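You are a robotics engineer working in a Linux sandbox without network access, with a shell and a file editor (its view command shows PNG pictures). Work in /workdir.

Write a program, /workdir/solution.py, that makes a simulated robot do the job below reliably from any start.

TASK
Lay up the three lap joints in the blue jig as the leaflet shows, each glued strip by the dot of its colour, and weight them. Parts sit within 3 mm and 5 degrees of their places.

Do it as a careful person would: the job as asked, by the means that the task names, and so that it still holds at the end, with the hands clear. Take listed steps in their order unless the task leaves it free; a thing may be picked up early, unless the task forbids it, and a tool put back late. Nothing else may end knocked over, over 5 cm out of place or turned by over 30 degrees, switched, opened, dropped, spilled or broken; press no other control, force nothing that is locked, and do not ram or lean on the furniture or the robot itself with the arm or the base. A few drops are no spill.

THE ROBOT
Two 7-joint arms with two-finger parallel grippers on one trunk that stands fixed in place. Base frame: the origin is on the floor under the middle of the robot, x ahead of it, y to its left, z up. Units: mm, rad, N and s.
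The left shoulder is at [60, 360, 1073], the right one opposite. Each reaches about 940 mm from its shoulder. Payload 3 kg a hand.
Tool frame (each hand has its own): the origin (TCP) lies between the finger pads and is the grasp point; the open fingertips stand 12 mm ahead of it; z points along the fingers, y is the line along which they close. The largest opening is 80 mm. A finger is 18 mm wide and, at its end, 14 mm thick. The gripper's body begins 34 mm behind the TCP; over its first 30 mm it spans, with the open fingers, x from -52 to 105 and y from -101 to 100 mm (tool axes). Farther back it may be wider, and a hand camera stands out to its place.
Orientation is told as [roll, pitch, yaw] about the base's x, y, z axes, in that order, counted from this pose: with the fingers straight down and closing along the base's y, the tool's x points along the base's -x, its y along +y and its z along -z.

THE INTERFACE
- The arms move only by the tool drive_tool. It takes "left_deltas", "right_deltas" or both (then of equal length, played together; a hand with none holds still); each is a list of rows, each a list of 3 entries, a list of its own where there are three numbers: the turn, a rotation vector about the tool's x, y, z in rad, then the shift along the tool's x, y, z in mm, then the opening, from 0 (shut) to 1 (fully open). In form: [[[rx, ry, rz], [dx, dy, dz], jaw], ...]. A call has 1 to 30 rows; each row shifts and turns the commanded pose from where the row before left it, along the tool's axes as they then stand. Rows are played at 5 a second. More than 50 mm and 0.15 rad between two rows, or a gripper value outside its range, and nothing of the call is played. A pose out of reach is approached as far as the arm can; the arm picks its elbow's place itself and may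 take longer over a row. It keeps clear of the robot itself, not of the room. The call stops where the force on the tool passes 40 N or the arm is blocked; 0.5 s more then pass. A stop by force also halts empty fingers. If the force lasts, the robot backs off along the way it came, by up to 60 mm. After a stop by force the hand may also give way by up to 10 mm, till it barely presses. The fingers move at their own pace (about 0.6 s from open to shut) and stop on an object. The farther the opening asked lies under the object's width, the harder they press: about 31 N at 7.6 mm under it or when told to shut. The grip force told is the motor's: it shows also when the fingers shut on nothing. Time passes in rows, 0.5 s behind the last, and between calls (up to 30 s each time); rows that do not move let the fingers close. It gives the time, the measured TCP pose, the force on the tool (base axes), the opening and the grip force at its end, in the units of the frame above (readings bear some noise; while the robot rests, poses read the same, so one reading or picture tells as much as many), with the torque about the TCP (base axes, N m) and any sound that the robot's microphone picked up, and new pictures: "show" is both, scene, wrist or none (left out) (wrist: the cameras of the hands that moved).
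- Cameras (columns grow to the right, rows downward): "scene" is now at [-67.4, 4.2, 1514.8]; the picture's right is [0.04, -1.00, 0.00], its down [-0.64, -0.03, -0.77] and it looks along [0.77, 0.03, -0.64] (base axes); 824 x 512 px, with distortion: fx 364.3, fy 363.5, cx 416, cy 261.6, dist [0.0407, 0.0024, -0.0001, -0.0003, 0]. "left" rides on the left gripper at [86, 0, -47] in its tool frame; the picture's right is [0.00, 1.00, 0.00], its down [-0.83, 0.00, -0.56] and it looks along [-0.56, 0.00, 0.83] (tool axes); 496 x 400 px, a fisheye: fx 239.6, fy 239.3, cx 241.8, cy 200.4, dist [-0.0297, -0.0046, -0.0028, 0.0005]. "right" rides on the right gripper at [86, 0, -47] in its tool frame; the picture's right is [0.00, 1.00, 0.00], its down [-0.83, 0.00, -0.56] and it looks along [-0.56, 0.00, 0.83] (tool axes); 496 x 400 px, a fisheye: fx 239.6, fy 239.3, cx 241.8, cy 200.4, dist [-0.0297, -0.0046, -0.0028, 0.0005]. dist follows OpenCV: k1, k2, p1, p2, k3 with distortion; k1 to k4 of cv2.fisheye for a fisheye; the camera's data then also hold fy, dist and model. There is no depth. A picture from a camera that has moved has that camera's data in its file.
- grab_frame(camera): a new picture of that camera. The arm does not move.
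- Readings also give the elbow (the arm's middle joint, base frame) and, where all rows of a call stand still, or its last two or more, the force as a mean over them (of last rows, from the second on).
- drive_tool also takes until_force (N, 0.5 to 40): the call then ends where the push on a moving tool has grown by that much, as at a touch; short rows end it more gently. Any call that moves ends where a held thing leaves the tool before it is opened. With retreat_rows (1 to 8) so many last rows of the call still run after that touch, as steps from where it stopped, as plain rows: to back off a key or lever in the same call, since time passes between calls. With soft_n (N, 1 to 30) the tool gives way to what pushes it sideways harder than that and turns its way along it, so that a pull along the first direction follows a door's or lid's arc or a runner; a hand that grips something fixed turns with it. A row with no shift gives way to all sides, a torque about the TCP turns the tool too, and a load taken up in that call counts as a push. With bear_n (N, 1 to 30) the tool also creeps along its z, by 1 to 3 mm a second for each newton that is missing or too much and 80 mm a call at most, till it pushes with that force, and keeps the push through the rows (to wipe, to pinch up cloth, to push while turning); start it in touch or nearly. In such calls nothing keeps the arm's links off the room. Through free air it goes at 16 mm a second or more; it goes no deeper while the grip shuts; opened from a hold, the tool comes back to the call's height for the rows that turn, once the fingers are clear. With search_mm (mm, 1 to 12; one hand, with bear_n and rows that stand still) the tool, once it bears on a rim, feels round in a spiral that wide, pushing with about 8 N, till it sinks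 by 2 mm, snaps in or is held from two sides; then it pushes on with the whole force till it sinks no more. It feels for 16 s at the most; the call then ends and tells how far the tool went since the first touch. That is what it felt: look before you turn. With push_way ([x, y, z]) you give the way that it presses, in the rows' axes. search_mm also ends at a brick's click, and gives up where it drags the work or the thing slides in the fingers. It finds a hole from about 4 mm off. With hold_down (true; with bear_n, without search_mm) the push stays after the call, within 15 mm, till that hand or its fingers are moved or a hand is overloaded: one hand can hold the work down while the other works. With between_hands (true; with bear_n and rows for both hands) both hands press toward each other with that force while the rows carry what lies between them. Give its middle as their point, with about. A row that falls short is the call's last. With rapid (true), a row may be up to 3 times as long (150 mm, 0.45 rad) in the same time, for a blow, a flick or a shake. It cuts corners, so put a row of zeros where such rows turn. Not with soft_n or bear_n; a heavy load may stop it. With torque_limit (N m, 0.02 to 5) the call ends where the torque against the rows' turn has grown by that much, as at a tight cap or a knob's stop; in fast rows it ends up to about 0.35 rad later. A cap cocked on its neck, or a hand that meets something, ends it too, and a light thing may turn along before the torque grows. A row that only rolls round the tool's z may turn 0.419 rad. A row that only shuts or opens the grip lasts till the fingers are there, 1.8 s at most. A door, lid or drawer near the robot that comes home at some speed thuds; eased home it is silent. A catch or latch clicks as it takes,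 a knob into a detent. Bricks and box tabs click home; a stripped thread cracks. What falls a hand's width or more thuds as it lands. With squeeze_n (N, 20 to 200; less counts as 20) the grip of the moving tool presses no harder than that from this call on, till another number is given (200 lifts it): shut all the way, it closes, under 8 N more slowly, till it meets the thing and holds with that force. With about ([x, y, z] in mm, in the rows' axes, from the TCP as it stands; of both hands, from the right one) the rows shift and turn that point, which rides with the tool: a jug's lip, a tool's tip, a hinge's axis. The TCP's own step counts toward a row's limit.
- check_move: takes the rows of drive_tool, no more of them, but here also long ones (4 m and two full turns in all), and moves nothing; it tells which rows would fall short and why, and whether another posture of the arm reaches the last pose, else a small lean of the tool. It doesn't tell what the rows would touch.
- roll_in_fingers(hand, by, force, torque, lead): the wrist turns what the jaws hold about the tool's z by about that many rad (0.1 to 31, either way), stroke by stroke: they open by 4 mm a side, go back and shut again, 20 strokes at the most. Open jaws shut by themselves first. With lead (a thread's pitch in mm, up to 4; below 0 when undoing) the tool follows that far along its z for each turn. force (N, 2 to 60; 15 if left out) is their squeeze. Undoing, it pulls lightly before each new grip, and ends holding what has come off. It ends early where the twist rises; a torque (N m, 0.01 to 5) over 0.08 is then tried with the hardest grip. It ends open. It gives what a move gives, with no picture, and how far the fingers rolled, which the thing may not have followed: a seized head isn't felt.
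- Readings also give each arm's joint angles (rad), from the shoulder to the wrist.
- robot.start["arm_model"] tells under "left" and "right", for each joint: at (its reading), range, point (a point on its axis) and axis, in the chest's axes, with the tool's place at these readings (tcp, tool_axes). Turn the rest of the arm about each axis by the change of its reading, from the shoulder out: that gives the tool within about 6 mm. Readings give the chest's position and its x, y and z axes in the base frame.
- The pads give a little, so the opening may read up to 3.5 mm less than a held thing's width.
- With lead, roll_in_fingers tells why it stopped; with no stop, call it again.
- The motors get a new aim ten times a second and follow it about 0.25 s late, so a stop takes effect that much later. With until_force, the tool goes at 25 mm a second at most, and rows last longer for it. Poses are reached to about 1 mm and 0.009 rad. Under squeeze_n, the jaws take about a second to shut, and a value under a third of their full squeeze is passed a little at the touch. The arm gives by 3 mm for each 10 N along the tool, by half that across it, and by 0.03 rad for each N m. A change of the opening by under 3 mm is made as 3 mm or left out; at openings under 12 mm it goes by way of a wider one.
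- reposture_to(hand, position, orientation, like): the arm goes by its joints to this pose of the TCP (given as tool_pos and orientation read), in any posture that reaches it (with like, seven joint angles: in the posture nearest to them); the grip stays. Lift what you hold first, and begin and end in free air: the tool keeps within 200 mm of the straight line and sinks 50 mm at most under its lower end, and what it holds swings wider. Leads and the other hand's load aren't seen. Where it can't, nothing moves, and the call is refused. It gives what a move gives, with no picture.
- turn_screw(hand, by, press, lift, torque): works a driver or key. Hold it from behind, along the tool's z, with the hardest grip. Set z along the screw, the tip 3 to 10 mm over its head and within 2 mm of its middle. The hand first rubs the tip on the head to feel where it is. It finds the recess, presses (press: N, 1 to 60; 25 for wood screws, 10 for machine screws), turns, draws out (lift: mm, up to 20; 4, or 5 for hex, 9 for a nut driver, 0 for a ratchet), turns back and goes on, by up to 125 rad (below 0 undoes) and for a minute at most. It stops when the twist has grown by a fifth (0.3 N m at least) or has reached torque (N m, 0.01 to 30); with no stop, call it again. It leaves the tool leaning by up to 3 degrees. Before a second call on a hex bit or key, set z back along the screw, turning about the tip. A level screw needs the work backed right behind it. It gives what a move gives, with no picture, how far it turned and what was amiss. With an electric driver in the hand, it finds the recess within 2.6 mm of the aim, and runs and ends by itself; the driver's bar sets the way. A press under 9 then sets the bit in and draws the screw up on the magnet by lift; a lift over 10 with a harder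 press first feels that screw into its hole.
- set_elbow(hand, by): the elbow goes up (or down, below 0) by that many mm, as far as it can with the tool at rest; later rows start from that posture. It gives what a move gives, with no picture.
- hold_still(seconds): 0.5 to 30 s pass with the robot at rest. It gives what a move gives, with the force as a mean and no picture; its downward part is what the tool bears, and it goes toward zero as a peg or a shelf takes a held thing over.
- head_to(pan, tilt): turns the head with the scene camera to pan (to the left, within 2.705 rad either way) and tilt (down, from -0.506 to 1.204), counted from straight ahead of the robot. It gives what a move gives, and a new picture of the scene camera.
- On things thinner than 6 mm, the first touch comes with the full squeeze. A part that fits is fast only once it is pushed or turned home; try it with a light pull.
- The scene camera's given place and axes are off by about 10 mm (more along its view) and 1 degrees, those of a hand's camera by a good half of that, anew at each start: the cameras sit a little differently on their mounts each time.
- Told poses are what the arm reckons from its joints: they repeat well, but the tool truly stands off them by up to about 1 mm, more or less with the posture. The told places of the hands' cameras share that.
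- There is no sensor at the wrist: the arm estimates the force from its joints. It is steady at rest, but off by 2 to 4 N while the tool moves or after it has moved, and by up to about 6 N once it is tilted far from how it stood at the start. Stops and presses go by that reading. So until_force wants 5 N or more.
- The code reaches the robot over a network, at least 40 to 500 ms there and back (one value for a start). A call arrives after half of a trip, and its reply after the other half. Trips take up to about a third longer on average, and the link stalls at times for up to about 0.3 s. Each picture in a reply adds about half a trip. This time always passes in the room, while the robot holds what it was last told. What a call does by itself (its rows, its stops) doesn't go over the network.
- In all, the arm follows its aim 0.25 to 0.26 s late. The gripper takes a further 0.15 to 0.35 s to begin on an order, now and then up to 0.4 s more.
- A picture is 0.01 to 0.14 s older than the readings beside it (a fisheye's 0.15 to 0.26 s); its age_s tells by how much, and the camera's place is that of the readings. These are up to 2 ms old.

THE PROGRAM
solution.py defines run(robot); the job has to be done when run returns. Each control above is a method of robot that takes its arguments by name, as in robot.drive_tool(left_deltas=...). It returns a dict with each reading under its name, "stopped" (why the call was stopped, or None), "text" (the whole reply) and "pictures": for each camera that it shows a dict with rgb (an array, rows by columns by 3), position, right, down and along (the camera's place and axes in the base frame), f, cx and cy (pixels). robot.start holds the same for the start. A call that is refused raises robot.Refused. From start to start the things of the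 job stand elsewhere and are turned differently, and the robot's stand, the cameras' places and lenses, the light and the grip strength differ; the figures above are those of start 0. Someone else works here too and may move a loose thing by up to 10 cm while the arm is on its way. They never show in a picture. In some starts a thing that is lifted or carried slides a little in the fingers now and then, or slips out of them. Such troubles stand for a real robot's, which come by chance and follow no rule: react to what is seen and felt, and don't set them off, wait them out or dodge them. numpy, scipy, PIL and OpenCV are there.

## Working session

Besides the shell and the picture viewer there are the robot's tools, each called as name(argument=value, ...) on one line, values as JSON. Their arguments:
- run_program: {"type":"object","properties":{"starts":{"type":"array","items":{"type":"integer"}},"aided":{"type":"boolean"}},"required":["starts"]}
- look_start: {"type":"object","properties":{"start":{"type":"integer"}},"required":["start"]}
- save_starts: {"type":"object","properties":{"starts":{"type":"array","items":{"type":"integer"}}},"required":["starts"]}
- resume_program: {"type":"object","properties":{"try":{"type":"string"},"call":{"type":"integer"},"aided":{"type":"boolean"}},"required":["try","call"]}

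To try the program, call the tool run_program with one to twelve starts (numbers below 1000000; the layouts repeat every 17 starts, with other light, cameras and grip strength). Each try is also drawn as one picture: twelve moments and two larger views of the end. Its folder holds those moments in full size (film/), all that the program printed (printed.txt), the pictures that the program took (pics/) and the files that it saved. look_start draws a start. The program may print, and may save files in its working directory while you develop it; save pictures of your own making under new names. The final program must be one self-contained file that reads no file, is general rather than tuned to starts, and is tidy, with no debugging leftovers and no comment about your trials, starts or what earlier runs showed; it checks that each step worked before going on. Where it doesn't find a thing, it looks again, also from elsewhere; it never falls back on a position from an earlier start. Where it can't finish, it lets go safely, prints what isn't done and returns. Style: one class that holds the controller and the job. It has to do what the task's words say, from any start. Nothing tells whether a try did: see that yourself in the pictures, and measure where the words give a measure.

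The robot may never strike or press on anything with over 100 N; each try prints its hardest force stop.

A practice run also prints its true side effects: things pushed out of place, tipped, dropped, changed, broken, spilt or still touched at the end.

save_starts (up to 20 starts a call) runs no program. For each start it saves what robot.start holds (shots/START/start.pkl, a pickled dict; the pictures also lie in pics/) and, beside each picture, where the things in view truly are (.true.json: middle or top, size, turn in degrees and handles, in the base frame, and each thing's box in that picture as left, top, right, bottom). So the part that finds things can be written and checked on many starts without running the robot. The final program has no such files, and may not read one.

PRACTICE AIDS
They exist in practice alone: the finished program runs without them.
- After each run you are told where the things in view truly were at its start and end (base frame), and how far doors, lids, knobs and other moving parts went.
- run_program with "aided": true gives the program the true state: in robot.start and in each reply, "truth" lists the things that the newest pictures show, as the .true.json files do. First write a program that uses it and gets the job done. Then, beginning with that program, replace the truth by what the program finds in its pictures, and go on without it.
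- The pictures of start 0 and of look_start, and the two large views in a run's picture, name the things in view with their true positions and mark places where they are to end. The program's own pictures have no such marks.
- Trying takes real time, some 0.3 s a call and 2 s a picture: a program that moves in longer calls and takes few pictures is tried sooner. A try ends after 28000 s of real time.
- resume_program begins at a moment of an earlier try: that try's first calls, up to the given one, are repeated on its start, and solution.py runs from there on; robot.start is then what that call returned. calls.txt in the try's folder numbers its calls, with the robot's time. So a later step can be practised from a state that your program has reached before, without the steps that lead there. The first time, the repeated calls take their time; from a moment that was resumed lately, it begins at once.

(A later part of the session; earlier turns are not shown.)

```bash
cd /workdir; for f in $(ls src/*.py | head -4); do echo "=== $f"; cat $f; done
```

```text
=== src/00_head.py
"""Lay up three lap joints in the blue bonding jig and weight them.

The leaflet's order: glued strips on the pins by their dots, spacer discs on the far pins, plain
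strips over disc and glue, the guide bar on its posts, and a weight through each hole of the bar.

Poses are 4 x 4 matrices in the base frame (mm, rad). A part's origin is the middle of its top face;
a strip's x points to its hole. The jig's origin is the middle of its rails' tops, and its x runs
along the rails, away from the dots.
"""
import itertools
from types import SimpleNamespace as Record

import cv2
import numpy as np
from scipy.ndimage import gaussian_filter1d, maximum_filter
from scipy.spatial.transform import Rotation

# The jig.
RAILS = (50.0, 0.0, -50.0)
RAIL_HEIGHT, PLATE_DROP = 24.0, 9.5
PIN_X, PIN_HEIGHT, DOT_X = 81.25, 11.5, -108.2
GUIDE_X, GUIDE_Y, GUIDE_HEIGHT = 22.0, 16.1, 10.1
POST_Y, POST_SHOULDER, POST_HEIGHT = 88.0, 26.0, 44.0

# The parts: half length, half width, height, holes as (x, radius), how far below the top the fingertips may reach
# (the best first), the stands under each as (x, half length, half width), and the room kept under it on the way.
SHAPES = {
    "strip": Record(a=50.0, b=12.5, height=2.0, round=False, holes=[(37.5, 3.5)],
                    depths=(7.6, 5.4, 3.4, 1.8), stands=[(0, 35, 6)], headroom=21.0),
    "disc": Record(a=12.0, b=12.0, height=2.5, round=True, holes=[(0.0, 3.7)],
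                   depths=(8.0, 5.8, 3.8, 2.3), stands=[(0, 5.5, 5.5)], headroom=10.0),
    "bar": Record(a=100.0, b=13.0, height=10.0, round=False,
                  holes=[(-88.0, 5.6), (-50.0, 6.6), (0.0, 6.6), (50.0, 6.6), (88.0, 5.6)],
                  depths=(14.0, 7.6, 4.0), stands=[(-70, 5, 11), (70, 5, 11)], headroom=14.0),
    "weight": Record(a=14.5, b=14.5, height=66.0, round=True, holes=[],
                     depths=(26.0, 20.0, 14.0, 37.0), stands=[], headroom=20.0),
}
DEPTH_COSTS, ASIDE_COST, DRAG_COST = (0.0, 1.5, 12.0, 30.0), 20.0, 40.0
GLUE_X, GLUE_HEIGHT, CHAMFER = -37.5, 1.3, 1.0
STRIP_COLOURS = ("green", "orange", "silver")
HEAD_HEIGHT, STEM_RADIUS = 30.0, 4.85
BOARD_HEIGHT, STAND_HEIGHT, RACK_HEIGHT = 8.0, 16.0, 46.0
LEAFLET_HALF_WIDTH, LEAFLET_HEIGHT, LEAFLET_SLOPE = 210.0, 255.0, 0.56
USUAL_BENCH = 830.0
SEEN, SURE = 0.75, 0.93
MAP_CORNER, MAP_SIZE, MARGINS = (250, -900), (900, 1800), (2.0, 3.3, 5.0)

# The robot.
SIDE = {"left": 1.0, "right": -1.0}
SHOULDER = {hand: np.array([60.0, 360.0 * side, 1073.0]) for hand, side in SIDE.items()}
ARM_LENGTH, WRIST_OFFSET, WRIST_TO_TCP = 719.4, 88.0, 207.0
TWIST_MIDDLE, TWIST_RANGE = 0.785, 2.862
PLAIN_POSTURE = [0.0, 0.3, 0.0, 1.5, 0.0, 1.3, 0.0]
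AIM_STEPS = np.array([1.0, 1.0, 1.0, *np.radians([0.5, 0.5, 0.5])])
FULL_OPENING, JAW_PLAY, LEAST_SPARE = 80.0, 9.0, 5.0
DOWN = np.diag([-1.0, 1.0, -1.0, 1.0])


def pose(x=0.0, y=0.0, z=0.0, roll=0.0, pitch=0.0, yaw=0.0):
    cr, sr, cp, sp, cy, sy = (f(a) for a in (roll, pitch, yaw) for f in (np.cos, np.sin))
    return np.array([[cy * cp, cy * sp * sr - sy * cr, cy * sp * cr + sy * sr, x],
                     [sy * cp, sy * sp * sr + cy * cr, sy * sp * cr - cy * sr, y],
                     [-sp, cp * sr, cp * cr, z],
                     [0.0, 0.0, 0.0, 1.0]])


def numbers(frame):
    """The six arguments of pose() that give this frame."""
    return np.array([*frame[:3, 3], np.arctan2(frame[2, 1], frame[2, 2]),
                     -np.arcsin(np.clip(frame[2, 0], -1, 1)), np.arctan2(frame[1, 0], frame[0, 0])])


def apply(frame, points):
    return np.asarray(points) @ frame[:3, :3].T + frame[:3, 3]


def inverse(frame):
    return np.linalg.inv(frame)


def raised(frame, by):
    return pose(z=by) @ frame


def unit(vectors):
    return vectors / np.maximum(np.linalg.norm(vectors, axis=-1, keepdims=True), 1e-9)


def wrap(angle):
    return (angle + np.pi) % (2 * np.pi) - np.pi


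def line(start, end, count):
    """Points along a straight edge, each with the edge's direction."""
    start, end = np.array(start, float), np.array(end, float)
    points = start + np.outer((np.arange(count) + 0.5) / count, end - start)
    return np.hstack([points, np.tile(unit(end - start), (count, 1))])


def arc(x, y, z, radius, count, middle=0.0, half=np.pi):
    """Points along a level arc, each with the arc's direction: anticlockwise, unless half is negative."""
    angles = middle + half * ((2 * np.arange(count) + 1) / count - 1)
    c, s, way = np.cos(angles), np.sin(angles), np.sign(half)
    return np.stack([x + radius * c, y + radius * s, z + 0 * c, -way * s, way * c, 0 * c], 1)


def oblong(y, z, a, b, along, across):
    """The two long and the two short edges of a level rectangle, running anticlockwise."""
    return ([line((s * (a - 2), y + s * b, z), (s * (2 - a), y + s * b, z), along) for s in (1, -1)]
            + [line((s * a, y + s * (2 - b), z), (s * a, y + s * (b - 2), z), across) for s in (1, -1)])


def trunk(x, y, radius, top, foot, eye, count):
    """What shows of an upright cylinder's wall from eye: its two sides and the near part of its foot."""
    distance, facing = np.hypot(eye[0] - x, eye[1] - y), np.arctan2(eye[1] - y, eye[0] - x)
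    half = np.arccos(radius / max(distance, 1.2 * radius))
    sides = [(x + radius * np.cos(angle), y + radius * np.sin(angle)) for angle in (facing - half, facing + half)]
    return ([line((*side, top), (*side, foot + 1.5), count) for side in sides]
            + [arc(x, y, foot, radius, int(3 + 0.8 * radius), facing, 0.75 * half)])


def corners(low, high):
    return np.array(list(itertools.product(*zip(low, high))), float)


def solid(frame, a, b, is_round=False, height=0.0):
    """The corners of a block, or points on a cylinder's rims, under a frame in the middle of its top."""
    rim = arc(0, 0, 0, 1, 20)[:, :3] if is_round else corners((-1, -1, 0), (1, 1, 0))[::2]
    return apply(frame, np.vstack([rim * (a, b, 0) - (0, 0, down) for down in (0, height)]))


def gap(one, other):
    """How far apart two frames' origins are, seen from above."""
    return np.linalg.norm(one[:2, 3] - other[:2, 3])


def tilt(frame):
    return np.arccos(np.clip(frame[2, 2], -1, 1))


def levelled(frame):
    return pose(*frame[:3, 3], yaw=numbers(frame)[5])


=== src/10_init.py
class LapJointJob:
    """Finds the jig and the parts with the cameras, and lays the parts up one by one."""

    def __init__(self, robot):
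        self.robot = robot
        self.reply = robot.start
        self.aim = {hand: self.stance(hand, self.tool_pose(robot.start, hand)) for hand in SIDE}
        self.opening = dict.fromkeys(SIDE, FULL_OPENING)
        self.hand = None
        self.gain = {}
        self.mount = {camera: np.eye(4) for camera in (*SIDE, "scene")}
        self.bench = USUAL_BENCH
        self.jig = None
        self.seats = []
        self.loose = []
        self.stands = []
        self.fixtures = []
        self.boards = []
        self.racks = []
        self.leaflet = []
        self.failed_grasps = []
        self.missed = []
        self.grips = {}
        self.load = None

=== src/20_body.py
    # ------------------------------------------------------------------ the arms

    @staticmethod
    def tool_pose(reply, hand):
        return pose(*reply[hand + "_tool_pos"], *reply[hand + "_orientation"]) @ DOWN

    @property
    def tool(self):
        return self.tool_pose(self.reply, self.hand)

    @staticmethod
    def hand_boxes(narrow, wide):
        """The hand as boxes in the tool frame, for openings in that range: pads, fingers, body, camera, wrist."""
        n, w = narrow / 2, wide / 2
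        boxes = [((-9, n, -6), (9, w + 14, 12)), ((-9, -w - 14, -6), (9, -n, 12)),
                 ((-12, n + 5, -34), (12, w + 24, -6)), ((-12, -w - 24, -34), (12, -n - 5, -6)),
                 ((-20, -102, -95), (20, 102, -34)), ((-24, -102, -95), (24, 102, -48)),
                 ((-52, -17, -82), (-24, 17, -42)), ((72, -15, -85), (98, 15, -45)), ((24, -15, -95), (110, 15, -58)),
                 ((-50, -50, -250), (50, 50, -95))]
        return [(np.array(low, float), np.array(high, float)) for low, high in boxes]

    @staticmethod
    def reach(hand, tool):
        """The reach that the arm has to spare at a pose, and the wrist's twist from the middle of its range."""
        x, y, z = (SHOULDER[hand] - tool[:3, 3]) @ tool[:3, :3]
        spare = ARM_LENGTH - np.hypot(z + WRIST_TO_TCP, np.hypot(x, y) - WRIST_OFFSET)
        return spare, wrap(np.arctan2(y, x) + SIDE[hand] * TWIST_MIDDLE)

    def stance(self, hand, tool):
        """A tool pose as six numbers, with the yaw counted the way that the wrist can wind."""
        values = numbers(tool @ DOWN)
        x, y = values[:2] - SHOULDER[hand][:2]
        rough = np.arctan2(y, x) + self.reach(hand, tool)[1] - SIDE[hand] * TWIST_MIDDLE
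        values[5] = rough + wrap(values[5] - rough)
        return values

    def within_reach(self, stance):
        """The stance, drawn toward the shoulder if the arm is too short for it."""
        stance = np.array(stance, float)
        for _ in range(3):
            lack = max(LEAST_SPARE - 2 - self.reach(self.hand, pose(*stance) @ DOWN)[0], 0)
            stance[:2] += lack * unit(SHOULDER[self.hand][:2] - stance[:2])
        return stance

    def path(self, stances, step):
        """Stances about a step apart that lead through these, as straight as the arm's reach allows."""
        for longest in (step, 1.2 * step + 2):
            path = [self.aim[self.hand]]
            for goal in stances:
                goal = self.within_reach(goal)
                way = goal - path[-1]
                count = int(max(np.linalg.norm(way[:3]) / longest, np.abs(way[3:]).sum() / 0.13)) + 1
                path += [self.within_reach(goal - way * k / count) for k in reversed(range(count))]
            stances = path[1:]

    def drive(self, stances, step=38.0, **options):
        """Move the working hand from stance to stance. Tells whether it got there."""
        hand, path = self.hand, self.path(stances, step)
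        for first in range(0, len(path) - 1, 30):
            some = path[first:first + 31]
            moves = [DOWN @ inverse(pose(*one)) @ pose(*other) @ DOWN for one, other in zip(some, some[1:])]
            rows = [[Rotation.from_matrix(move[:3, :3]).as_rotvec().tolist(), move[:3, 3].tolist(),
                     self.opening[hand] / FULL_OPENING] for move in moves]
            self.reply = self.robot.drive_tool(**{hand + "_deltas": rows}, **options)
            self.aim[hand] = some[-1]
            reached = self.stance(hand, self.tool)
            miss = reached - some[-1]
            astray = np.linalg.norm(miss[:3]) > 8 or np.abs(wrap(miss[3:])).max() > 0.08
            if self.reply["stopped"] or astray or "bear_n" in options:
                self.aim[hand] = reached
                return False
        return True

    def nudge(self, tool, **options):
        """Move by what lies between the measured pose and this one, in the whole steps that the arm makes."""
        way = numbers(tool @ DOWN) - numbers(self.tool @ DOWN)
        way[3:] = wrap(way[3:])
        return self.drive([self.aim[self.hand] + AIM_STEPS * np.rint(way / AIM_STEPS)], **options)

    def rise(self, by, step=15.0):
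        return self.drive([self.aim[self.hand] + [0, 0, by, 0, 0, 0]], step)

    def lower(self, by, step=3.0, force=8.0):
        """Go straight down, but only till the hand meets something. Tells whether the way was free."""
        return self.drive([self.aim[self.hand] - [0, 0, by, 0, 0, 0]], step, until_force=force)

    def safe_height(self, stance):
        """The TCP's height at which the hand and its load pass over everything."""
        points = [corners(*box) for box in self.hand_boxes(0, FULL_OPENING / 2)]
        if self.load:
            points.append(solid(*self.block(self.load.kind, self.load.held)))
        hang = stance[2] - apply(pose(*stance) @ DOWN, np.vstack(points))[:, 2].min()
        tops = [solid(*self.block(part.kind, part.pose))[:, 2].max() for part in self.laid() + self.loose]
        return max([self.bench + RACK_HEIGHT + HEAD_HEIGHT] + tops) + 10 + hang

    def travel(self, tool, opening=FULL_OPENING):
        """Go up, and across above everything, to a pose at or above this one. Empty fingers open on the way."""
        up, over = self.aim[self.hand].copy(), self.stance(self.hand, tool)
        height = max(self.safe_height(up), self.safe_height(over))
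        up[2], over[2] = max(up[2], height), max(over[2], height)
        if not self.load and opening != self.opening[self.hand]:
            self.drive([up])
            self.opening[self.hand] = opening
        arrived = self.drive([up, over], 25.0 if self.load else 38.0)
        return self.drive([over]) if not self.load and self.unwind() else arrived

    def unwind(self):
        """Put the arm back into its plain posture if its shoulder has wound toward a stop. Tells whether it had."""
        first, _, third = self.reply[self.hand + "_joint angles"][:3]
        if max(abs(first), abs(third)) < 1.5:
            return False
        place = [660.0, 360.0 * SIDE[self.hand], 1130.0]
        self.drive([[*self.aim[self.hand][:2], place[2], 0, 0, 0], [*place, 0, 0, 0]])
        self.reply = self.robot.reposture_to(hand=self.hand, position=place, orientation=[0, 0, 0], like=PLAIN_POSTURE)
        self.aim[self.hand] = self.stance(self.hand, self.tool)
        return True

    def carry(self, tool):
        """Take the load to a pose at or above this one, in a low arc that keeps clear of everything."""
        kind, way, ground = self.load.kind, self.path([self.stance(self.hand, tool)], 18), self.ground(8)
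        clouds = (self.hand_cloud(kind), 6), (apply(self.load.held, self.body(kind)), SHAPES[kind].headroom)
        least = way[:, 2] + [max(room - self.clearance(ground, apply(pose(*stance) @ DOWN, cloud))
                                 for cloud, room in clouds) for stance in way]
        least[[0, -1]] = np.maximum(least, way[:, 2])[[0, -1]]
        least = maximum_filter(least, 3)
        way[:, 2] = np.minimum(np.maximum.accumulate(least), np.maximum.accumulate(least[::-1])[::-1])
        return self.rise(way[0, 2] - self.aim[self.hand][2], step=6) and self.drive(way[1:], 25.0)

    def set_opening(self, opening):
        self.opening[self.hand] = opening
        self.drive([self.aim[self.hand]])

    def look(self):
        self.drive([self.aim[self.hand]], show="wrist")
        return self.make_view(self.reply, self.hand)

    def park(self):
        """Take the working hand back from the bench, out of the other's way."""
        self.travel(pose(430, 480 * SIDE[self.hand], 1130) @ DOWN)

    def use(self, hand):
        if hand != self.hand:
            self.park()
            self.hand = hand

=== src/30_vision.py
    # ------------------------------------------------------------------ pictures

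    def make_view(self, reply, camera):
        """A picture with its colours balanced, its camera's pose and what of the hand hides."""
< truncated lines 324-342 >
...=None):
        """The pixels at which points of the base frame show."""
        eye = view.eye if eye is None else eye
        x, y, z = np.moveaxis((points - eye[:3, 3]) @ eye[:3, :3], -1, 0)
        lens = view.lens
        k = lens["dist"]
        r = np.maximum(np.hypot(x, y), 1e-9)
        if lens["model"] == "fisheye":
            t = np.minimum(np.arctan2(r, z), 1.4)
            q = t * t
            scale = t * (1 + q * (k[0] + q * (k[1] + q * (k[2] + q * k[3])))) / r
        else:
            z = np.maximum(z, 0.4 * r)
            q = (r / z) ** 2
            scale = (1 + q * (k[0] + q * k[1])) / z
        return np.stack([lens["cx"] + lens["f"] * x * scale, lens["cy"] + lens["fy"] * y * scale], -1)

    def visible(self, view, points, screens=()):
        """Which points lie in the picture, with no box (frame, low corner, high corner) before them."""
        u, v = np.moveaxis(self.project(view, points), -1, 0)
        rows, columns = view.image.shape[:2]
        seen = (u > 5) & (u < columns - 6) & (v > 5) & (v < rows - 6)
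        if view.camera in SIDE:
            seen &= np.hypot(u - view.lens["cx"], v - view.lens["cy"]) < 0.96 * view.lens["f"]
        for frame, low, high in (*view.screens, *screens):
            into = inverse(frame)
            eye = apply(into, view.eye[:3, 3])
            ray = apply(into, points) - eye
            ray[np.abs(ray) < 1e-9] = 1e-9
            one, other = (low - eye) / ray, (high - eye) / ray
            enters, leaves = np.minimum(one, other).max(-1), np.maximum(one, other).min(-1)
            seen &= ~((enters < leaves) & (enters < 1) & (leaves > 0))
        return seen

    @staticmethod
    def pixels(image, at):
        at = np.asarray(at, np.float32)
        return cv2.remap(image, at[..., 0], at[..., 1], cv2.INTER_LINEAR, borderMode=cv2.BORDER_REPLICATE)

    def colours(self, view, frame, spots):
        """The colours at those spots of a frame that the picture shows."""
        points = apply(frame, spots)
        found = self.pixels(view.image, self.project(view, points)[None])[0]
        return found[self.visible(view, points)]

    def from_above(self, view, middle, height, size, step):
        """The picture redrawn as a map of a level plane: image, mask and each cell's place."""
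        offsets = np.arange(-size / 2, size / 2, step)
        x, y = np.meshgrid(middle[0] + offsets, middle[1] + offsets)
        places = np.stack([x, y, np.full_like(x, height)], -1)
        return self.pixels(view.image, self.project(view, places)), self.visible(view, places), places

    @staticmethod
    def slopes(image, blur):
        """Products of the image's slopes, summed over the colours: xx, xy and yy."""
        smooth = cv2.GaussianBlur(image, (0, 0), blur)
        dx, dy = (cv2.Sobel(smooth, cv2.CV_32F, *order, scale=1 / 8) for order in ((1, 0), (0, 1)))
        return np.stack([(dx * dx).sum(-1), (dx * dy).sum(-1), (dy * dy).sum(-1)], -1)

    @staticmethod
    def edge_worth(slopes, tx, ty):
        """From 0 to 1: how clearly the slopes show an edge that runs along (tx, ty)."""
        xx, xy, yy = np.moveaxis(slopes, -1, 0)
        across = np.sqrt(np.maximum(xx * ty * ty - 2 * xy * tx * ty + yy * tx * tx, 0))
        along = np.sqrt(np.maximum(xx + yy - across * across, 0))
        clear = np.maximum(across - 1.5 * along, 0)
        return clear / (clear + 6)

    @staticmethod
    def tint(colours):
        """The name of the colour of a patch, judged where glare has washed it out least."""
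        if len(colours) < 3:
            return None
        depth = np.ptp(colours, axis=1) / (colours.max(1) + 10)
        red, green, blue = np.median(colours[depth >= np.percentile(depth, 60)], 0)
        top = max(red, green, blue) + 10
        if min(green - red, 2 * (green - blue)) > 0.14 * top:
            return "green"
        if red - blue < 0.2 * top:
            return "silver"
        share = (green - blue) / (red - blue)
        return "red" if share < 0.2 else "orange"

    def face_tint(self, views, frame, spots):
        return self.tint(np.vstack([self.colours(view, frame, spots) for view in views]))

    # ------------------------------------------------------------------ fitting outlines

    @staticmethod
    def jig_outline(eye, close):
        """The jig's edges. Close by, the laid strips hide its rails, but its pins and posts show well."""
        pegs = [trunk(0, y, 7.9, POST_SHOULDER - 3, -PLATE_DROP, eye, 6) for y in (POST_Y, -POST_Y)]
        if close:
            pegs += [trunk(0, y, 3.9, POST_HEIGHT - 9, POST_SHOULDER, eye, 4) for y in (POST_Y, -POST_Y)]
            for y, s in itertools.product(RAILS, (1, -1)):
                pegs.append(trunk(s * PIN_X, y, 2.9, 6, 0, eye, 3) + [arc(s * PIN_X, y, PIN_HEIGHT - 0.3, 1.4, 4)])
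                pegs += [trunk(s * GUIDE_X, v, 3, 5, -PLATE_DROP, eye, 5) + [arc(s * GUIDE_X, v, GUIDE_HEIGHT, 1.4, 4)]
                         for v in (y + GUIDE_Y, y - GUIDE_Y)]
        return ([(run, PLATE_DROP) for y in RAILS for run in oblong(y, 0, 96.1, 8.05, 24, 4)]
                + [(arc(DOT_X, y, -PLATE_DROP, 8, 14), 0) for y in RAILS]
                + [(run, 0) for run in oblong(0, -PLATE_DROP - 1.1, 119.6, 99.5, 16, 16)]
                + [(np.vstack(peg), 0) for peg in pegs])

    @staticmethod
    def weight_outline(eye, stem):
        """A weight's edges: its head's rims and wall, and what of its stem the head leaves in view."""
        radius, out = SHAPES["weight"].a, np.hypot(eye[0], eye[1])
        half = np.pi if eye[2] > 0 else 1.1
        runs = [arc(0, 0, -0.5, radius - 0.3, int(9 * half), np.arctan2(eye[1], eye[0]), half)]
        if out > 2 * radius:
            runs += trunk(0, 0, radius - 0.15, -2, 0.7 - HEAD_HEIGHT, eye, 10)
            hidden = HEAD_HEIGHT + 2 + radius * max(eye[2] + HEAD_HEIGHT, 0) / (out - radius)
            if stem and hidden < 60:
                runs += trunk(0, 0, STEM_RADIUS, -hidden, -SHAPES["weight"].height, eye, 10)
        return [(run, 0) for run in runs]

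    def outline(self, kind, eye):
        """A thing's edges as seen from eye, in its own frame: runs of points, each with the height of its side."""
        if kind in ("jig", "close jig"):
            return self.jig_outline(eye, kind == "close jig")
        if kind in ("weight", "bare weight"):
            return self.weight_outline(eye, kind == "bare weight")
        shape = SHAPES[kind]
        rim = [arc(0, 0, 0, shape.a, 36)] if shape.round else oblong(0, 0, shape.a, shape.b, 24, 8)
        return [(run, shape.height) for run in rim + [arc(x, 0, 0, r, 14, half=-np.pi) for x, r in shape.holes]]

    def samples(self, view, kind, frame, screens, lower=False):
        """The outline's points: own places, pixels, directions in the picture, run numbers, and which are in view.

        With lower, they lie on the other edge that may show there: the foot of a side that faces the camera,
        the top of a strip's glue, or the inner rim of a chamfer.
        """
        eye = apply(inverse(frame), view.eye[:3, 3])
        runs = self.outline(kind, eye)
        table = np.vstack([points for points, _ in runs])
        run = np.repeat(np.arange(len(runs)), [len(points) for points, _ in runs])
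        own, way = table[:, :3], table[:, 3:]
        if lower:
            facing = np.cross(eye - own, way)[:, 2] > 0
            glue = (own[:, 0] < GLUE_X) & (kind == "strip")
            chamfer = CHAMFER * (run >= 4) * (kind == "bar")
            own += chamfer[:, None] * np.cross(way, (0, 0, 1))
            own[:, 2] += np.where(facing, -np.array([height for _, height in runs])[run], GLUE_HEIGHT * glue - chamfer)
        at = self.project(view, apply(frame, own))
        along = unit(self.project(view, apply(frame, own + 0.2 * way)) - at)
        return own, at, along, run, self.visible(view, apply(frame, own), screens)

    def edges(self, view, kind, frame, reach, screens=()):
        """For each point of the outline in view, the clearest edge within reach pixels across it."""
        own, at, along, run, seen = (np.concatenate(pair) for pair in zip(
            *(self.samples(view, kind, frame, screens, lower) for lower in (False, True))))
        across = along @ np.array([[0.0, 1.0], [-1.0, 0.0]])
        steps = np.arange(-reach - 3, reach + 3.1, 0.5)
        lines = at[:, None] + steps[:, None] * across[:, None]
        profile = np.mean([self.pixels(view.image, lines + k * along[:, None]) for k in (-1, 0, 1)], 0)
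        slope = 2 * np.linalg.norm(gaussian_filter1d(profile, 1.6, axis=1, order=1, mode="nearest"), axis=2)
        worth = (np.where(slope == maximum_filter(slope, (1, 3)), slope, 0) / (1 + (steps / reach) ** 2))[:, 6:-6]
        best = worth.argmax(1) + 6
        before, top, after = (slope[np.arange(len(own)), best + k] for k in (-1, 0, 1))
        offset = steps[best] + 0.25 * np.clip((before - after) / (before - 2 * top + after - 1e-6), -1, 1)
        good = (top > 5) & (top >= before) & (top >= after)
        # Of a side's upper and lower edge, the clearer one counts.
        count = len(own) // 2
        pick = np.arange(count) + count * (worth.max(1) * seen).reshape(2, count).argmax(0)
        pick = pick[seen[:count]]
        return Record(own=own[pick], at=(at + offset[:, None] * across)[pick], across=across[pick],
                      offset=offset[pick], good=good[pick], run=run[pick])

    def misses(self, view, found, frame, eye=None):
        away = self.project(view, apply(frame, found.own), eye) - found.at
        return (away * found.across).sum(1)[found.good]

    @staticmethod
    def solve(errors, values, spread, scale):
        """Robust least squares, with each value drawn to zero as its spread says."""
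        for _ in range(4):
            now = errors(values)
            rates = np.stack([errors(values + step) - now for step in np.eye(len(values)) * 1e-4], 1) * 1e4
            trusted = rates.T / (1 + (now / scale) ** 2)
            values = values - np.linalg.solve(trusted @ rates + np.diag(spread ** -2.0),
                                              trusted @ now + values / spread ** 2)
        return values

    def fit(self, kind, frame, views, spread, screens=(), reaches=(4, 2.5, 2)):
        """Pull an outline onto the pictures' edges. Gives its pose and how well it is borne out."""
        values = np.zeros(6)
        for reach in reaches:
            found = [self.edges(view, kind, frame @ pose(*values), reach, screens) for view in views]
            values = self.solve(
                lambda v: np.concatenate([self.misses(view, f, frame @ pose(*v)) for view, f in zip(views, found)]),
                values, np.maximum(spread, 1e-5), reach / 4)
        frame = frame @ pose(*values)
        found = [self.edges(view, kind, frame, 2, screens) for view in views]
        hit = np.concatenate([f.good & (np.abs(f.offset) < 1.3) for f in found])
        run = np.concatenate([f.run for f in found])
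        shares = {int(r): hit[run == r].mean() for r in np.unique(run) if (run == r).sum() >= 4}
        return Record(pose=frame, shares=shares, support=np.mean(list(shares.values())) if len(hit) >= 20 else 0.0)

    def best_of(self, kind, frames, views, screens=(), blur=1.2):
        """Of poses near the first one, that whose outline lies best on the pictures' edges."""
        frames = np.array(frames)
        scores = np.zeros(len(frames))
        for view in views:
            own, _, along, run, seen = self.samples(view, kind, frames[0], screens)
            if not seen.any():
                continue
            own, along, run = own[seen], along[seen], run[seen]
            if blur not in view.slopes:
                view.slopes[blur] = self.slopes(view.image, blur)
            for first in range(0, len(frames), 2000):
                some = frames[first:first + 2000]
                at = self.project(view, own @ some[:, :3, :3].transpose(0, 2, 1) + some[:, None, :3, 3])
                worth = self.edge_worth(self.pixels(view.slopes[blur], at), *along.T)
                scores[first:first + 2000] += worth @ np.bincount(run)[run] ** -0.5
        return frames[scores.argmax()]

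    def climb(self, kind, frame, views, spread, screens=()):
        """Shift and tilt a pose by ever smaller random steps, keeping those that fit the pictures better."""
        chance = np.random.default_rng(0)
        pivot = pose(z=-min(SHAPES[kind.split()[-1]].height, HEAD_HEIGHT) / 2)
        for share, blur in ((1, 2), (1, 2), (0.6, 2), (0.6, 1.2), (0.35, 1.2), (0.2, 1.2)):
            steps = chance.normal(size=(900, 6)) * (chance.random((900, 6)) < 0.6) * spread * share
            moves = pivot @ np.array([np.eye(4)] + [pose(*step) for step in steps]) @ inverse(pivot)
            frame = self.best_of(kind, frame @ moves, views, screens, blur)
        return frame

    @staticmethod
    def around(frame, **ranges):
        """The frame itself, then a grid of poses about it; each range is (how far, step)."""
        axes = [np.arange(-far, far + step / 2, step) for far, step in ranges.values()]
        return [frame] + [frame @ pose(**dict(zip(ranges, values))) for values in itertools.product(*axes)]

    def sweep(self, kind, view, middle, rest, count):
        """Where a picture looks most like the outline of a part that has the height and lean of the pose rest."""
        step = 1.5
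        image, seen, places = self.from_above(view, middle, rest[2, 3], 480, step)
        slopes = self.slopes(image, 0.9)
        worth = [np.where(seen, self.edge_worth(slopes, np.cos(a), np.sin(a)), 0.2).astype(np.float32)
                 for a in np.arange(24) * np.pi / 24]
        runs = [run[::2] for run, _ in self.outline(kind, 1e6 * rest[2, :3])]
        table = (np.vstack(runs).reshape(-1, 3) @ rest[:3, :3].T).reshape(-1, 6)
        share = np.concatenate([np.full(len(run), len(run) ** -0.5, np.float32) for run in runs])
        rim, n = int(np.abs(table[:, :2]).max() / step) + 4, len(image)
        worth = [np.pad(w, rim) for w in worth]
        yaws = {"strip": range(0, 360, 3), "bar": range(0, 180, 2), "bare weight": range(0, 360, 5)}.get(kind, [0])
        best, best_yaw = np.zeros((n, n), np.float32), np.zeros((n, n))
        for yaw in np.radians(yaws):
            shifts = np.rint(apply(pose(yaw=yaw), table[:, :3])[:, :2] / step).astype(int) + rim
            ways = np.rint((np.arctan2(table[:, 4], table[:, 3]) + yaw) * 24 / np.pi).astype(int) % 24
            score = sum(s * worth[way][j:j + n, i:i + n] for (i, j), way, s in zip(shifts, ways, share))
            best_yaw[score > best] = yaw
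            best = np.maximum(best, score)
        tops = np.argwhere((best == maximum_filter(best, 15)) & (best > 0.33 * share.sum()) & seen)
        tops = sorted(map(tuple, tops), key=lambda cell: -best[cell])[:count]
        return [pose(*places[cell][:2], yaw=best_yaw[cell]) @ rest for cell in tops]
```

```bash
cd /workdir; sed -n 1,24p src/30_vision.py; cat src/35_jig.py src/40_find.py
```

```text
    # ------------------------------------------------------------------ pictures

    def make_view(self, reply, camera):
        """A picture with its colours balanced, its camera's pose and what of the hand hides."""
        picture = reply["pictures"][camera]
        told = np.eye(4)
        told[:3, :3] = Rotation.from_matrix(
            np.stack([picture[key] for key in ("right", "down", "along")], 1)).as_matrix()
        told[:3, 3] = picture["position"]
        rgb = np.asarray(picture["rgb"], np.float32)
        if camera not in self.gain:
            # Most of what a camera sees is grey.
            lit = rgb[(rgb.min(-1) > 20) & (rgb.max(-1) < 245)]
            self.gain[camera] = np.median(lit.mean(1, keepdims=True) / lit, 0)
        view = Record(camera=camera, told=told, eye=told @ self.mount[camera], lens=picture,
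                      image=rgb * self.gain[camera], screens=[], slopes={})
        if camera in SIDE:
            view.tool, width = self.tool_pose(reply, camera), reply[camera + "_width"]
            view.screens = [(view.tool, *box) for box in self.hand_boxes(width - 1, width + 4)[:5]]
        return view

    @staticmethod
    def project(view, points, eye=None):
        """The pixels at which points of the base frame show."""
    # ------------------------------------------------------------------ the jig

    def spot_jig(self, view, middle, size):
        """Where a picture shows a blue plate with three pale rails, up to a half turn; or None."""
        step, height = 3.0, self.bench + RAIL_HEIGHT - 4
        image, seen, places = self.from_above(view, middle, height, size, step)
        blue = np.clip((image[..., 2] - image[..., 0]) / (image.sum(-1) + 30), 0, 0.15) * seen
        x, y = np.meshgrid(*[np.arange(-56, 57) * step] * 2)
        best, found = 0.55, None
        for yaw in np.radians(np.arange(0, 180, 3)):
            u, v = np.abs(x * np.cos(yaw) + y * np.sin(yaw)), np.abs(y * np.cos(yaw) - x * np.sin(yaw))
            model = (u < 120) & (v < 100) & ~((u < 96) & ((v < 8) | (np.abs(v - RAILS[0]) < 8)))
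            model = cv2.GaussianBlur(model.astype(np.float32), (0, 0), 1)
            match = cv2.matchTemplate(blue.astype(np.float32) + 1e-4 * image[..., 1] / 255, model, cv2.TM_CCOEFF_NORMED)
            _, score, _, (i, j) = cv2.minMaxLoc(match)
            if score > best:
                best, found = score, pose(*places[j + 56, i + 56, :2], self.bench + RAIL_HEIGHT, yaw=yaw)
        return found

    def match_jig(self, view, guess):
        """The jig's pose in a hand picture, from a guess that may be a half turn and 2 cm off."""
        fits = []
        for height in (0, -9, 9):
            near = self.around(raised(guess, height), x=(21, 1.5), y=(21, 1.5), yaw=(0.06, 0.02))
            start = self.best_of("jig", near, [view])
            fits += [self.fit("jig", start @ pose(yaw=turn), [view], (9, 9, 9, 0.02, 0.02, 0.1), (), (6, 4, 2.5, 2))
                     for turn in (0, np.pi)]
            if max(fit.support for fit in fits) > 0.9:
                break
        return max(fits, key=lambda fit: fit.support)

    def calibrate(self, hand, views, jigs):
        """Find the hand camera's true mount and the jig's pose from several pictures of the jig."""
        level = pose(*np.mean([jig[:3, 3] for jig in jigs], 0), yaw=numbers(jigs[0])[5])
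        found = [self.edges(view, "jig", jig, 2) for view, jig in zip(views, jigs)]
        values, spread = np.zeros(10), np.array([6, 6, 6, 0.012, 0.012, 0.012, 20, 20, 20, 0.05])

        def errors(v):
            jig, mount = level @ pose(*v[6:9], yaw=v[9]), pose(*v[:6])
            return np.concatenate([self.misses(view, f, jig, view.told @ mount) for view, f in zip(views, found)])

        for scale in (8, 2, 1):
            values = self.solve(errors, values, spread, scale)
        self.mount[hand] = pose(*values[:6])
        for view in views:
            view.eye = view.told @ self.mount[hand]
        return level @ pose(*values[6:9], yaw=values[9]), np.median(np.abs(errors(values)))

    def glimpse_jig(self):
        """The jig's rough pose, from the head's camera."""
        for pan, down in ((0, 0.7), (0.5, 0.7), (-0.5, 0.7), (0, 0.5), (0, 0.95), (0.25, 0.6), (-0.25, 0.6)):
            self.reply = self.robot.head_to(pan=pan, tilt=down)
            jig = self.spot_jig(self.make_view(self.reply, "scene"), (700, 0), 1400)
            if jig is not None:
                return jig
        raise RuntimeError("the jig was not found")

    def look_at(self, spot, yaw, pitch, back, height):
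        """A picture of a spot on the bench, with the TCP that far back from it and above the bench."""
        shoulder = SHOULDER[self.hand][:2]
        out = np.array(spot[:2]) - back * np.array([np.cos(yaw), np.sin(yaw)]) - shoulder
        place = shoulder + unit(out) * min(np.linalg.norm(out), 740)
        self.travel(pose(*place, self.bench + height, 0, pitch, yaw) @ DOWN)
        return self.look()

    def measure_jig(self, guess):
        """Look at the jig from four sides, to find both it and the working hand's camera. Gives the pictures."""
        for lift in (0, 15, 30):
            views, jigs, side = [], [], SIDE[self.hand]
            heading = np.arctan2(*(guess[:2, 3] - SHOULDER[self.hand][:2])[::-1])
            for turn, pitch, back, height in ((0, 0, 20, 170), (-1.6, 0.3, 0, 135), (0, -0.4, 90, 130), (1.3, 0, 20, 145)):
                view = self.look_at(guess[:3, 3], heading + side * turn, pitch, back, height + lift)
                spotted = self.spot_jig(view, guess[:2, 3], 640)
                fit = self.match_jig(view, guess if spotted is None else spotted)
                if fit.support > 0.8:
                    guess = pose(*fit.pose[:2, 3], guess[2, 3], yaw=numbers(fit.pose)[5])
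                    views.append(view)
                    jigs.append(fit.pose)
            if len(views) >= 3 and all(gap(jig, guess) < 25 and jig[:3, 0] @ guess[:3, 0] > 0.99 for jig in jigs):
                jig, residue = self.calibrate(self.hand, views, jigs)
                if residue < 0.7:
                    self.jig, self.bench = jig, jig[2, 3] - RAIL_HEIGHT
                    return views
            if not views:
                self.park()
                guess = self.glimpse_jig()
        raise RuntimeError("the jig could not be measured")

    def find_leaflet(self, views):
        """The leaflet that leans behind the jig, as steps of blocks. Its foot is a long pale edge on the bench."""
        step = 2.0
        maps = [self.from_above(view, self.jig[:2, 3] + (180, 0), self.bench, 1000, step) for view in views]
        places = maps[0][2]
        pale = sum(image.min(-1) * seen for image, seen, _ in maps) / np.maximum(sum(seen for _, seen, _ in maps), 1)
        behind = np.abs(places[..., 0] - self.jig[0, 3] - 220) < 120
        x, y = np.meshgrid(*[np.arange(-110, 111) * step] * 2)
        best, foot = 35.0, None
        for yaw in np.radians(np.arange(-30, 31)):
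            u, v = x * np.cos(yaw) + y * np.sin(yaw), y * np.cos(yaw) - x * np.sin(yaw)
            model = np.sign(u) * (np.abs(u) < 12) * (np.abs(v) < LEAFLET_HALF_WIDTH)
            _, score, _, (i, j) = cv2.minMaxLoc(cv2.filter2D(pale, -1, 2 * model / np.abs(model).sum()) * behind)
            if score > best:
                best, foot = score, pose(*places[j, i], yaw=yaw)
        heights = np.arange(0, LEAFLET_HEIGHT, 5) if foot is not None else []
        return [(foot @ pose(50 + LEAFLET_SLOPE * z, 0, z), 50, LEAFLET_HALF_WIDTH + 5) for z in heights]

    def list_seats(self, views):
        """The places of the parts in the jig's frame, in the leaflet's order, the farthest rail first."""
        rails = sorted(RAILS, key=lambda y: -apply(self.jig, (0, y, 0))[0])
        dots = {y: self.face_tint(views, self.jig, arc(DOT_X, y, -PLATE_DROP, 4, 8)[:, :3]) for y in rails}
        if set(dots.values()) != set(STRIP_COLOURS):
            return []

        def seat(name, kind, place, clear_at, colour=None, glued=False):
            """clear_at is the height above the rails at which the part is free of its pins or hole."""
            entry = clear_at + SHAPES[kind].height - place[2, 3]
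            return Record(name=name, kind=kind, place=place, entry=entry, colour=colour, glued=glued, filled=False)

        x = PIN_X - SHAPES["strip"].holes[0][0]
        return ([seat(f"glued {dots[y]} strip", "strip", pose(-x, y, 2, yaw=np.pi), PIN_HEIGHT, dots[y], True) for y in rails]
                + [seat(f"disc of the {dots[y]} joint", "disc", pose(PIN_X, y, 2.5), PIN_HEIGHT) for y in rails]
                + [seat(f"plain {dots[y]} strip", "strip", pose(x, y, 4.5), PIN_HEIGHT, dots[y]) for y in rails]
                + [seat("guide bar", "bar", pose(0, 0, 36, yaw=np.pi / 2), POST_HEIGHT)]
                + [seat(f"weight on the {dots[y]} joint", "weight", pose(0, y, 70.5), 36) for y in rails])

    # ------------------------------------------------------------------ loose parts

    def glue_step(self, views, frame):
        """How sharply the colour changes where a glued strip's glue begins."""
        steps = [0.0]
        for view in views:
            glue, near, far = (self.colours(view, frame, [(GLUE_X + d, y, 0) for y in range(-8, 9, 2)])
                               for d in (-3.5, 3, 9.5))
            if len(glue) == len(near) == len(far) > 4:
                glue, near, far = (np.median(patch, 0) for patch in (glue, near, far))
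                steps.append(np.linalg.norm(glue - near) - np.linalg.norm(near - far))
        return max(steps)

    def colour_of(self, kind, frame, views):
        """The colour that shows where such a part would be, or None if no such part has it."""
        if kind == "weight":
            spots = [(0, 0, -z) for z in range(0, 26, 2)]
        elif kind == "disc":
            spots = arc(0, 0, 0, 8, 12)[:, :3]
        else:
            spots = [(x, y, 0) for x in range(-30, 31, 6) for y in (-9, 9)]
        colour = self.face_tint(views, frame, spots)
        return colour if colour in {"strip": STRIP_COLOURS, "disc": ("red",), "bar": ("silver",),
                                    "weight": ("orange",)}[kind] else None

    @staticmethod
    def looks(kind, frame):
        """The name of the outline that a loose part shows: an upright weight's stem is in a hole."""
        return "bare weight" if kind == "weight" and tilt(frame) > 0.3 else kind

    @staticmethod
    def apart(kind, one, other):
        """How far apart two poses of a part are, at its ends, whichever way round it lies."""
        shape = SHAPES[kind]
        ends = [(0, 0, -3), (0, 0, -12)] if kind == "weight" else [(s * (shape.a - 12), 0, 0) for s in (1, -1)]
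        return min(np.linalg.norm(apply(one, ends) - apply(other, ends[::way]), axis=1).max() for way in (1, -1))

    @staticmethod
    def screen(kind, frame):
        """A part as a box that hides what lies behind it."""
        shape = SHAPES[kind]
        high = np.array([shape.a + 1, shape.b + 1, 0.5])
        return frame, -high - (0, 0, min(shape.height, HEAD_HEIGHT)), high

    def clutter(self, parts):
        """The tall things that may hide a part: the weights' rack, and of these parts the bar and the weights."""
        racks = [(frame, np.array([-a, -b, -RACK_HEIGHT]), np.array([a, b, 0.0]))
                 for frame, a, b in self.racks]
        return racks + [self.screen(part.kind, part.pose) for part in parts if part.kind in ("bar", "weight")]

    def identify(self, kind, guess, views, others=None):
        """The part that the pictures show at about this pose, or None. Among others, it may lie at any tilt."""
        screens = [] if others is None else self.clutter(others)
        fit = self.fit(self.looks(kind, guess), guess, views, (4, 4, 1.5, 0.005, 0.005, 0.08), screens)
        level = tilt(guess) < 0.3
        if others is not None and fit.support < 0.95:
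            spread = {"strip": (3, 3, 4, 0.35, 0.14, 0.05), "disc": (3, 3, 4, 0.3, 0.3, 0),
                      "bar": (3, 3, 5, 0.25, 0.1, 0.03), "weight": (4, 4, 4, 0.15, 0.25, 0)}[kind]
            start = self.climb(self.looks(kind, guess), guess, views, spread, screens)
            tilted = self.fit(self.looks(kind, guess), start, views, 0.4 * np.array(spread), screens, (3, 2, 2))
            if tilted.support > fit.support + 0.05:
                fit, level = tilted, False
        needed = {"strip": {0: 0.5, 1: 0.5, 4: 0.6}, "bar": {0: 0.4, 1: 0.4}}.get(kind, {})
        if fit.support < SEEN or any(fit.shares.get(run, 0) < least for run, least in needed.items()):
            return None
        colour = self.colour_of(kind, fit.pose, views)
        glued = kind == "strip" and self.glue_step(views, fit.pose) > 25
        return colour and Record(kind=kind, pose=levelled(fit.pose) if level else fit.pose, level=level,
                                 support=fit.support, colour=colour if kind == "strip" else None, glued=glued)

    def plausible(self, part, views):
        """Whether a part could lie so: seen on its face, and not sunk into the bench, the jig or the leaflet."""
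        body = self.body(part.kind)
        gaps = self.gaps(self.height_map(self.footing(), -1.5), apply(part.pose, body[body[:, 2] >= -HEAD_HEIGHT]))
        faces = sum(unit(view.eye[:3, 3] - part.pose[:3, 3]) @ part.pose[:3, 2] > 0.25
                    and self.visible(view, part.pose[None, :3, 3])[0] for view in views)
        return np.mean(gaps < -3) < 0.15 and (faces > 1 or part.kind == "weight")

    def same(self, part, other, least, views):
        """Whether two finds are one part, be it taken to lie at two heights along a line of sight."""
        place = part.pose[:3, 3]
        rays = [place - view.eye[:3, 3] for view in views]
        moved = [pose(*ray * (other.pose[2, 3] - place[2]) / ray[2]) @ part.pose for ray in rays]
        return part.kind == other.kind and (self.apart(part.kind, part.pose, other.pose) < least
                                            or any(self.apart(part.kind, frame, other.pose) < 5 for frame in moved))

    def distinct(self, parts, views=()):
        """The parts without those that are laid or that were found twice."""
        kept = []
        for part in sorted(filter(None, parts), key=lambda part: -part.support - self.at_home(part)):
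            if not any(self.same(part, other, least, views)
                       for others, least in ((kept, 14), (self.laid(), 5)) for other in others):
                kept.append(part)
        return kept

    def detect(self, views, middle):
        """The loose parts that lie level on their stands, a board or the bench, near a spot."""
        found = []
        for (kind, shape), view in itertools.product(SHAPES.items(), views[:2]):
            levels = [RACK_HEIGHT + HEAD_HEIGHT - shape.height] if kind == "weight" else [STAND_HEIGHT, BOARD_HEIGHT, 0]
            for level in levels:
                for guess in self.sweep(kind, view, middle, pose(z=self.bench + level + shape.height), 9):
                    part = self.identify(kind, guess, views)
                    if part and abs(part.pose[2, 3] - guess[2, 3]) < 4:
                        found.append(part)
        return self.distinct(found, views)

    def detect_fallen(self, seat, views, middle, others):
        """Parts for this seat that lie anyhow among the others: askew, on the jig, or on their side."""
        kind, found, tried = seat.kind, [], []
        if kind == "weight":
            rests = [pose(z=self.bench + z, pitch=lean) for z, lean in (
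                (15, 1.57), (23, 1.57), (31, 1.57), (42, 1.57), (35, 1.1), (55, 1.1), (60, 0.6), (80, 0.6), (95, 0))]
        else:
            rests = [pose(z=self.bench + z) for z in (6, 15, 24, 33) + (44, 56) * (kind == "bar")]
        for view, rest in itertools.product(views, rests):
            for guess in self.sweep(self.looks(kind, rest), view, middle, rest, 14):
                known = [part.pose for part in others + found if part.kind == kind] + tried
                colour = self.colour_of(kind, guess, [view])
                if colour and seat.colour in (colour, None) and all(self.apart(kind, guess, old) > 7 for old in known):
                    tried.append(guess)
                    found += filter(None, [self.identify(kind, guess, views, others)])
        return found

    def scan(self, spot, turn=0.0, seat=None):
        """Look at a part of the bench from above and aslant; with a seat, for a part of it that may have fallen."""
        distance = {hand: np.linalg.norm(spot[:2] - SHOULDER[hand][:2]) for hand in SIDE}
        if distance[self.hand] > 790:
            self.use(min(SIDE, key=distance.get))
        views = [self.look_at(spot, turn, 0.1, 20, 170), self.look_at(spot, turn + 0.3, -0.3, 90, 150)]
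        if seat:
            views.append(self.look_at(spot, turn - SIDE[self.hand], 0, 10, 130))
        self.survey(views, spot, seat)

    def survey(self, views, spot, seat):
        """Note the parts that these pictures of a spot show."""
        before, found = self.loose, self.detect(views, spot)
        if seat:
            # What is not plainly on its stand may lie at a tilt.
            home = [part for part in found if self.at_home(part)]
            others = home + self.laid()
            strays = [self.identify(part.kind, part.pose, views, others) for part in found if not self.at_home(part)]
            found = home + [part for part in strays if part and self.plausible(part, views)]
            self.note(self.distinct(found, views), before, spot)
            if self.lacking(seat, SURE):
                found += [part for part in self.detect_fallen(seat, views, spot, others) if self.plausible(part, views)]
        self.note(self.distinct(found, views), before, spot)

    def at_home(self, part):
        return any(stand.kind == part.kind and self.apart(part.kind, stand.pose, part.pose) < 4 for stand in self.stands)

    def note(self, found, before, spot):
        """Join the parts found near a spot to those known before, which count for less if they were not seen."""
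        parts = list(found)
        for old in before:
            same = [part for part in found if part.kind == old.kind and self.apart(old.kind, part.pose, old.pose) < 12]
            for part in same:
                # Glare can wash out both a strip's colour and its glue, but never adds them.
                part.glued = part.glued or old.glued
                part.colour = old.colour if part.colour == "silver" else part.colour
            if not same:
                in_view = np.abs(old.pose[:2, 3] - spot[:2]).max() < 170
                parts.append(Record(**{**vars(old), "support": old.support - 0.12 * in_view}))
        self.keep(parts)

    def keep(self, parts):
        """Take these as the loose parts, but for doubtful ones beyond the number that the job has."""
        self.loose = []
        for part in sorted(parts, key=self.trust, reverse=True):
            part.glued &= not any(seat.filled and self.sort(seat) == self.sort(part) for seat in self.seats)
            if self.trust(part) >= SURE or (part.support > 0.6 and (not self.seats or self.lacking(part, 0))):
                self.loose.append(part)

    def trust(self, part):
        """How likely a part is to be where it was seen: more so on its stand, less so where it was missed before."""
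        missed = sum(self.apart(part.kind, part.pose, frame) < 8 for frame in self.missed)
        return part.support + 0.1 * self.at_home(part) - 0.08 * missed

    @staticmethod
    def sort(thing):
        return thing.kind, thing.colour, thing.glued

    def parts_for(self, seat):
        return [part for part in self.loose if self.sort(part) == self.sort(seat)]

    def lacking(self, thing, least=0.72):
        """Whether fewer parts of a sort are known with that much trust than there are empty seats for them."""
        return (sum(self.trust(part) >= least for part in self.parts_for(thing))
                < sum(self.sort(seat) == self.sort(thing) and not seat.filled for seat in self.seats))

    def rounds(self):
        """Where to scan for a lost part, all over the bench, and with the hand turned how."""
        rows = (0, 0.4, (290, -290, 0)), (-30, -0.3, (450, 150, -150, -450)), (-130, 0.0, (-300, 0, 300))
        return [(self.jig[:2, 3] + (x, y), turn) for x, turn, row in rows for y in row]

    def note_fixtures(self):
        """Note what the parts are seen to rest on: their stands, the weights' rack and the two boards."""
        parts = [part for part in self.loose if part.pose[2, 3] - SHAPES[part.kind].height > self.bench + BOARD_HEIGHT + 4
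                 or part.kind == "weight"]
        for part in parts:
            shape = SHAPES[part.kind]
            top = pose(*part.pose[:2, 3], self.bench + STAND_HEIGHT, yaw=numbers(part.pose)[5])
            self.fixtures += [(top @ pose(x), a, b, shape.round) for x, a, b in shape.stands]
            self.stands.append(Record(kind=part.kind, pose=raised(top, shape.height) if shape.stands else part.pose))
        for kinds, height, rims in ((("weight",), RACK_HEIGHT, (6, 0)), (("strip",), BOARD_HEIGHT, (10, 25)),
                                    (("weight", "disc", "bar"), BOARD_HEIGHT, (10, 22))):
            points = [solid(*self.block(part.kind, part.pose))[:, :2] for part in parts if part.kind in kinds]
            if points:
                middle, size, angle = cv2.minAreaRect(np.vstack(points).astype(np.float32))
                frame = pose(*middle, self.bench + height, yaw=np.radians(angle + 90 * (size[1] > size[0])))
                self.fixtures.append((frame, max(size) / 2 + rims[0], min(size) / 2 + rims[1]))
                (self.boards if height == BOARD_HEIGHT else self.racks).append(self.fixtures[-1])
```

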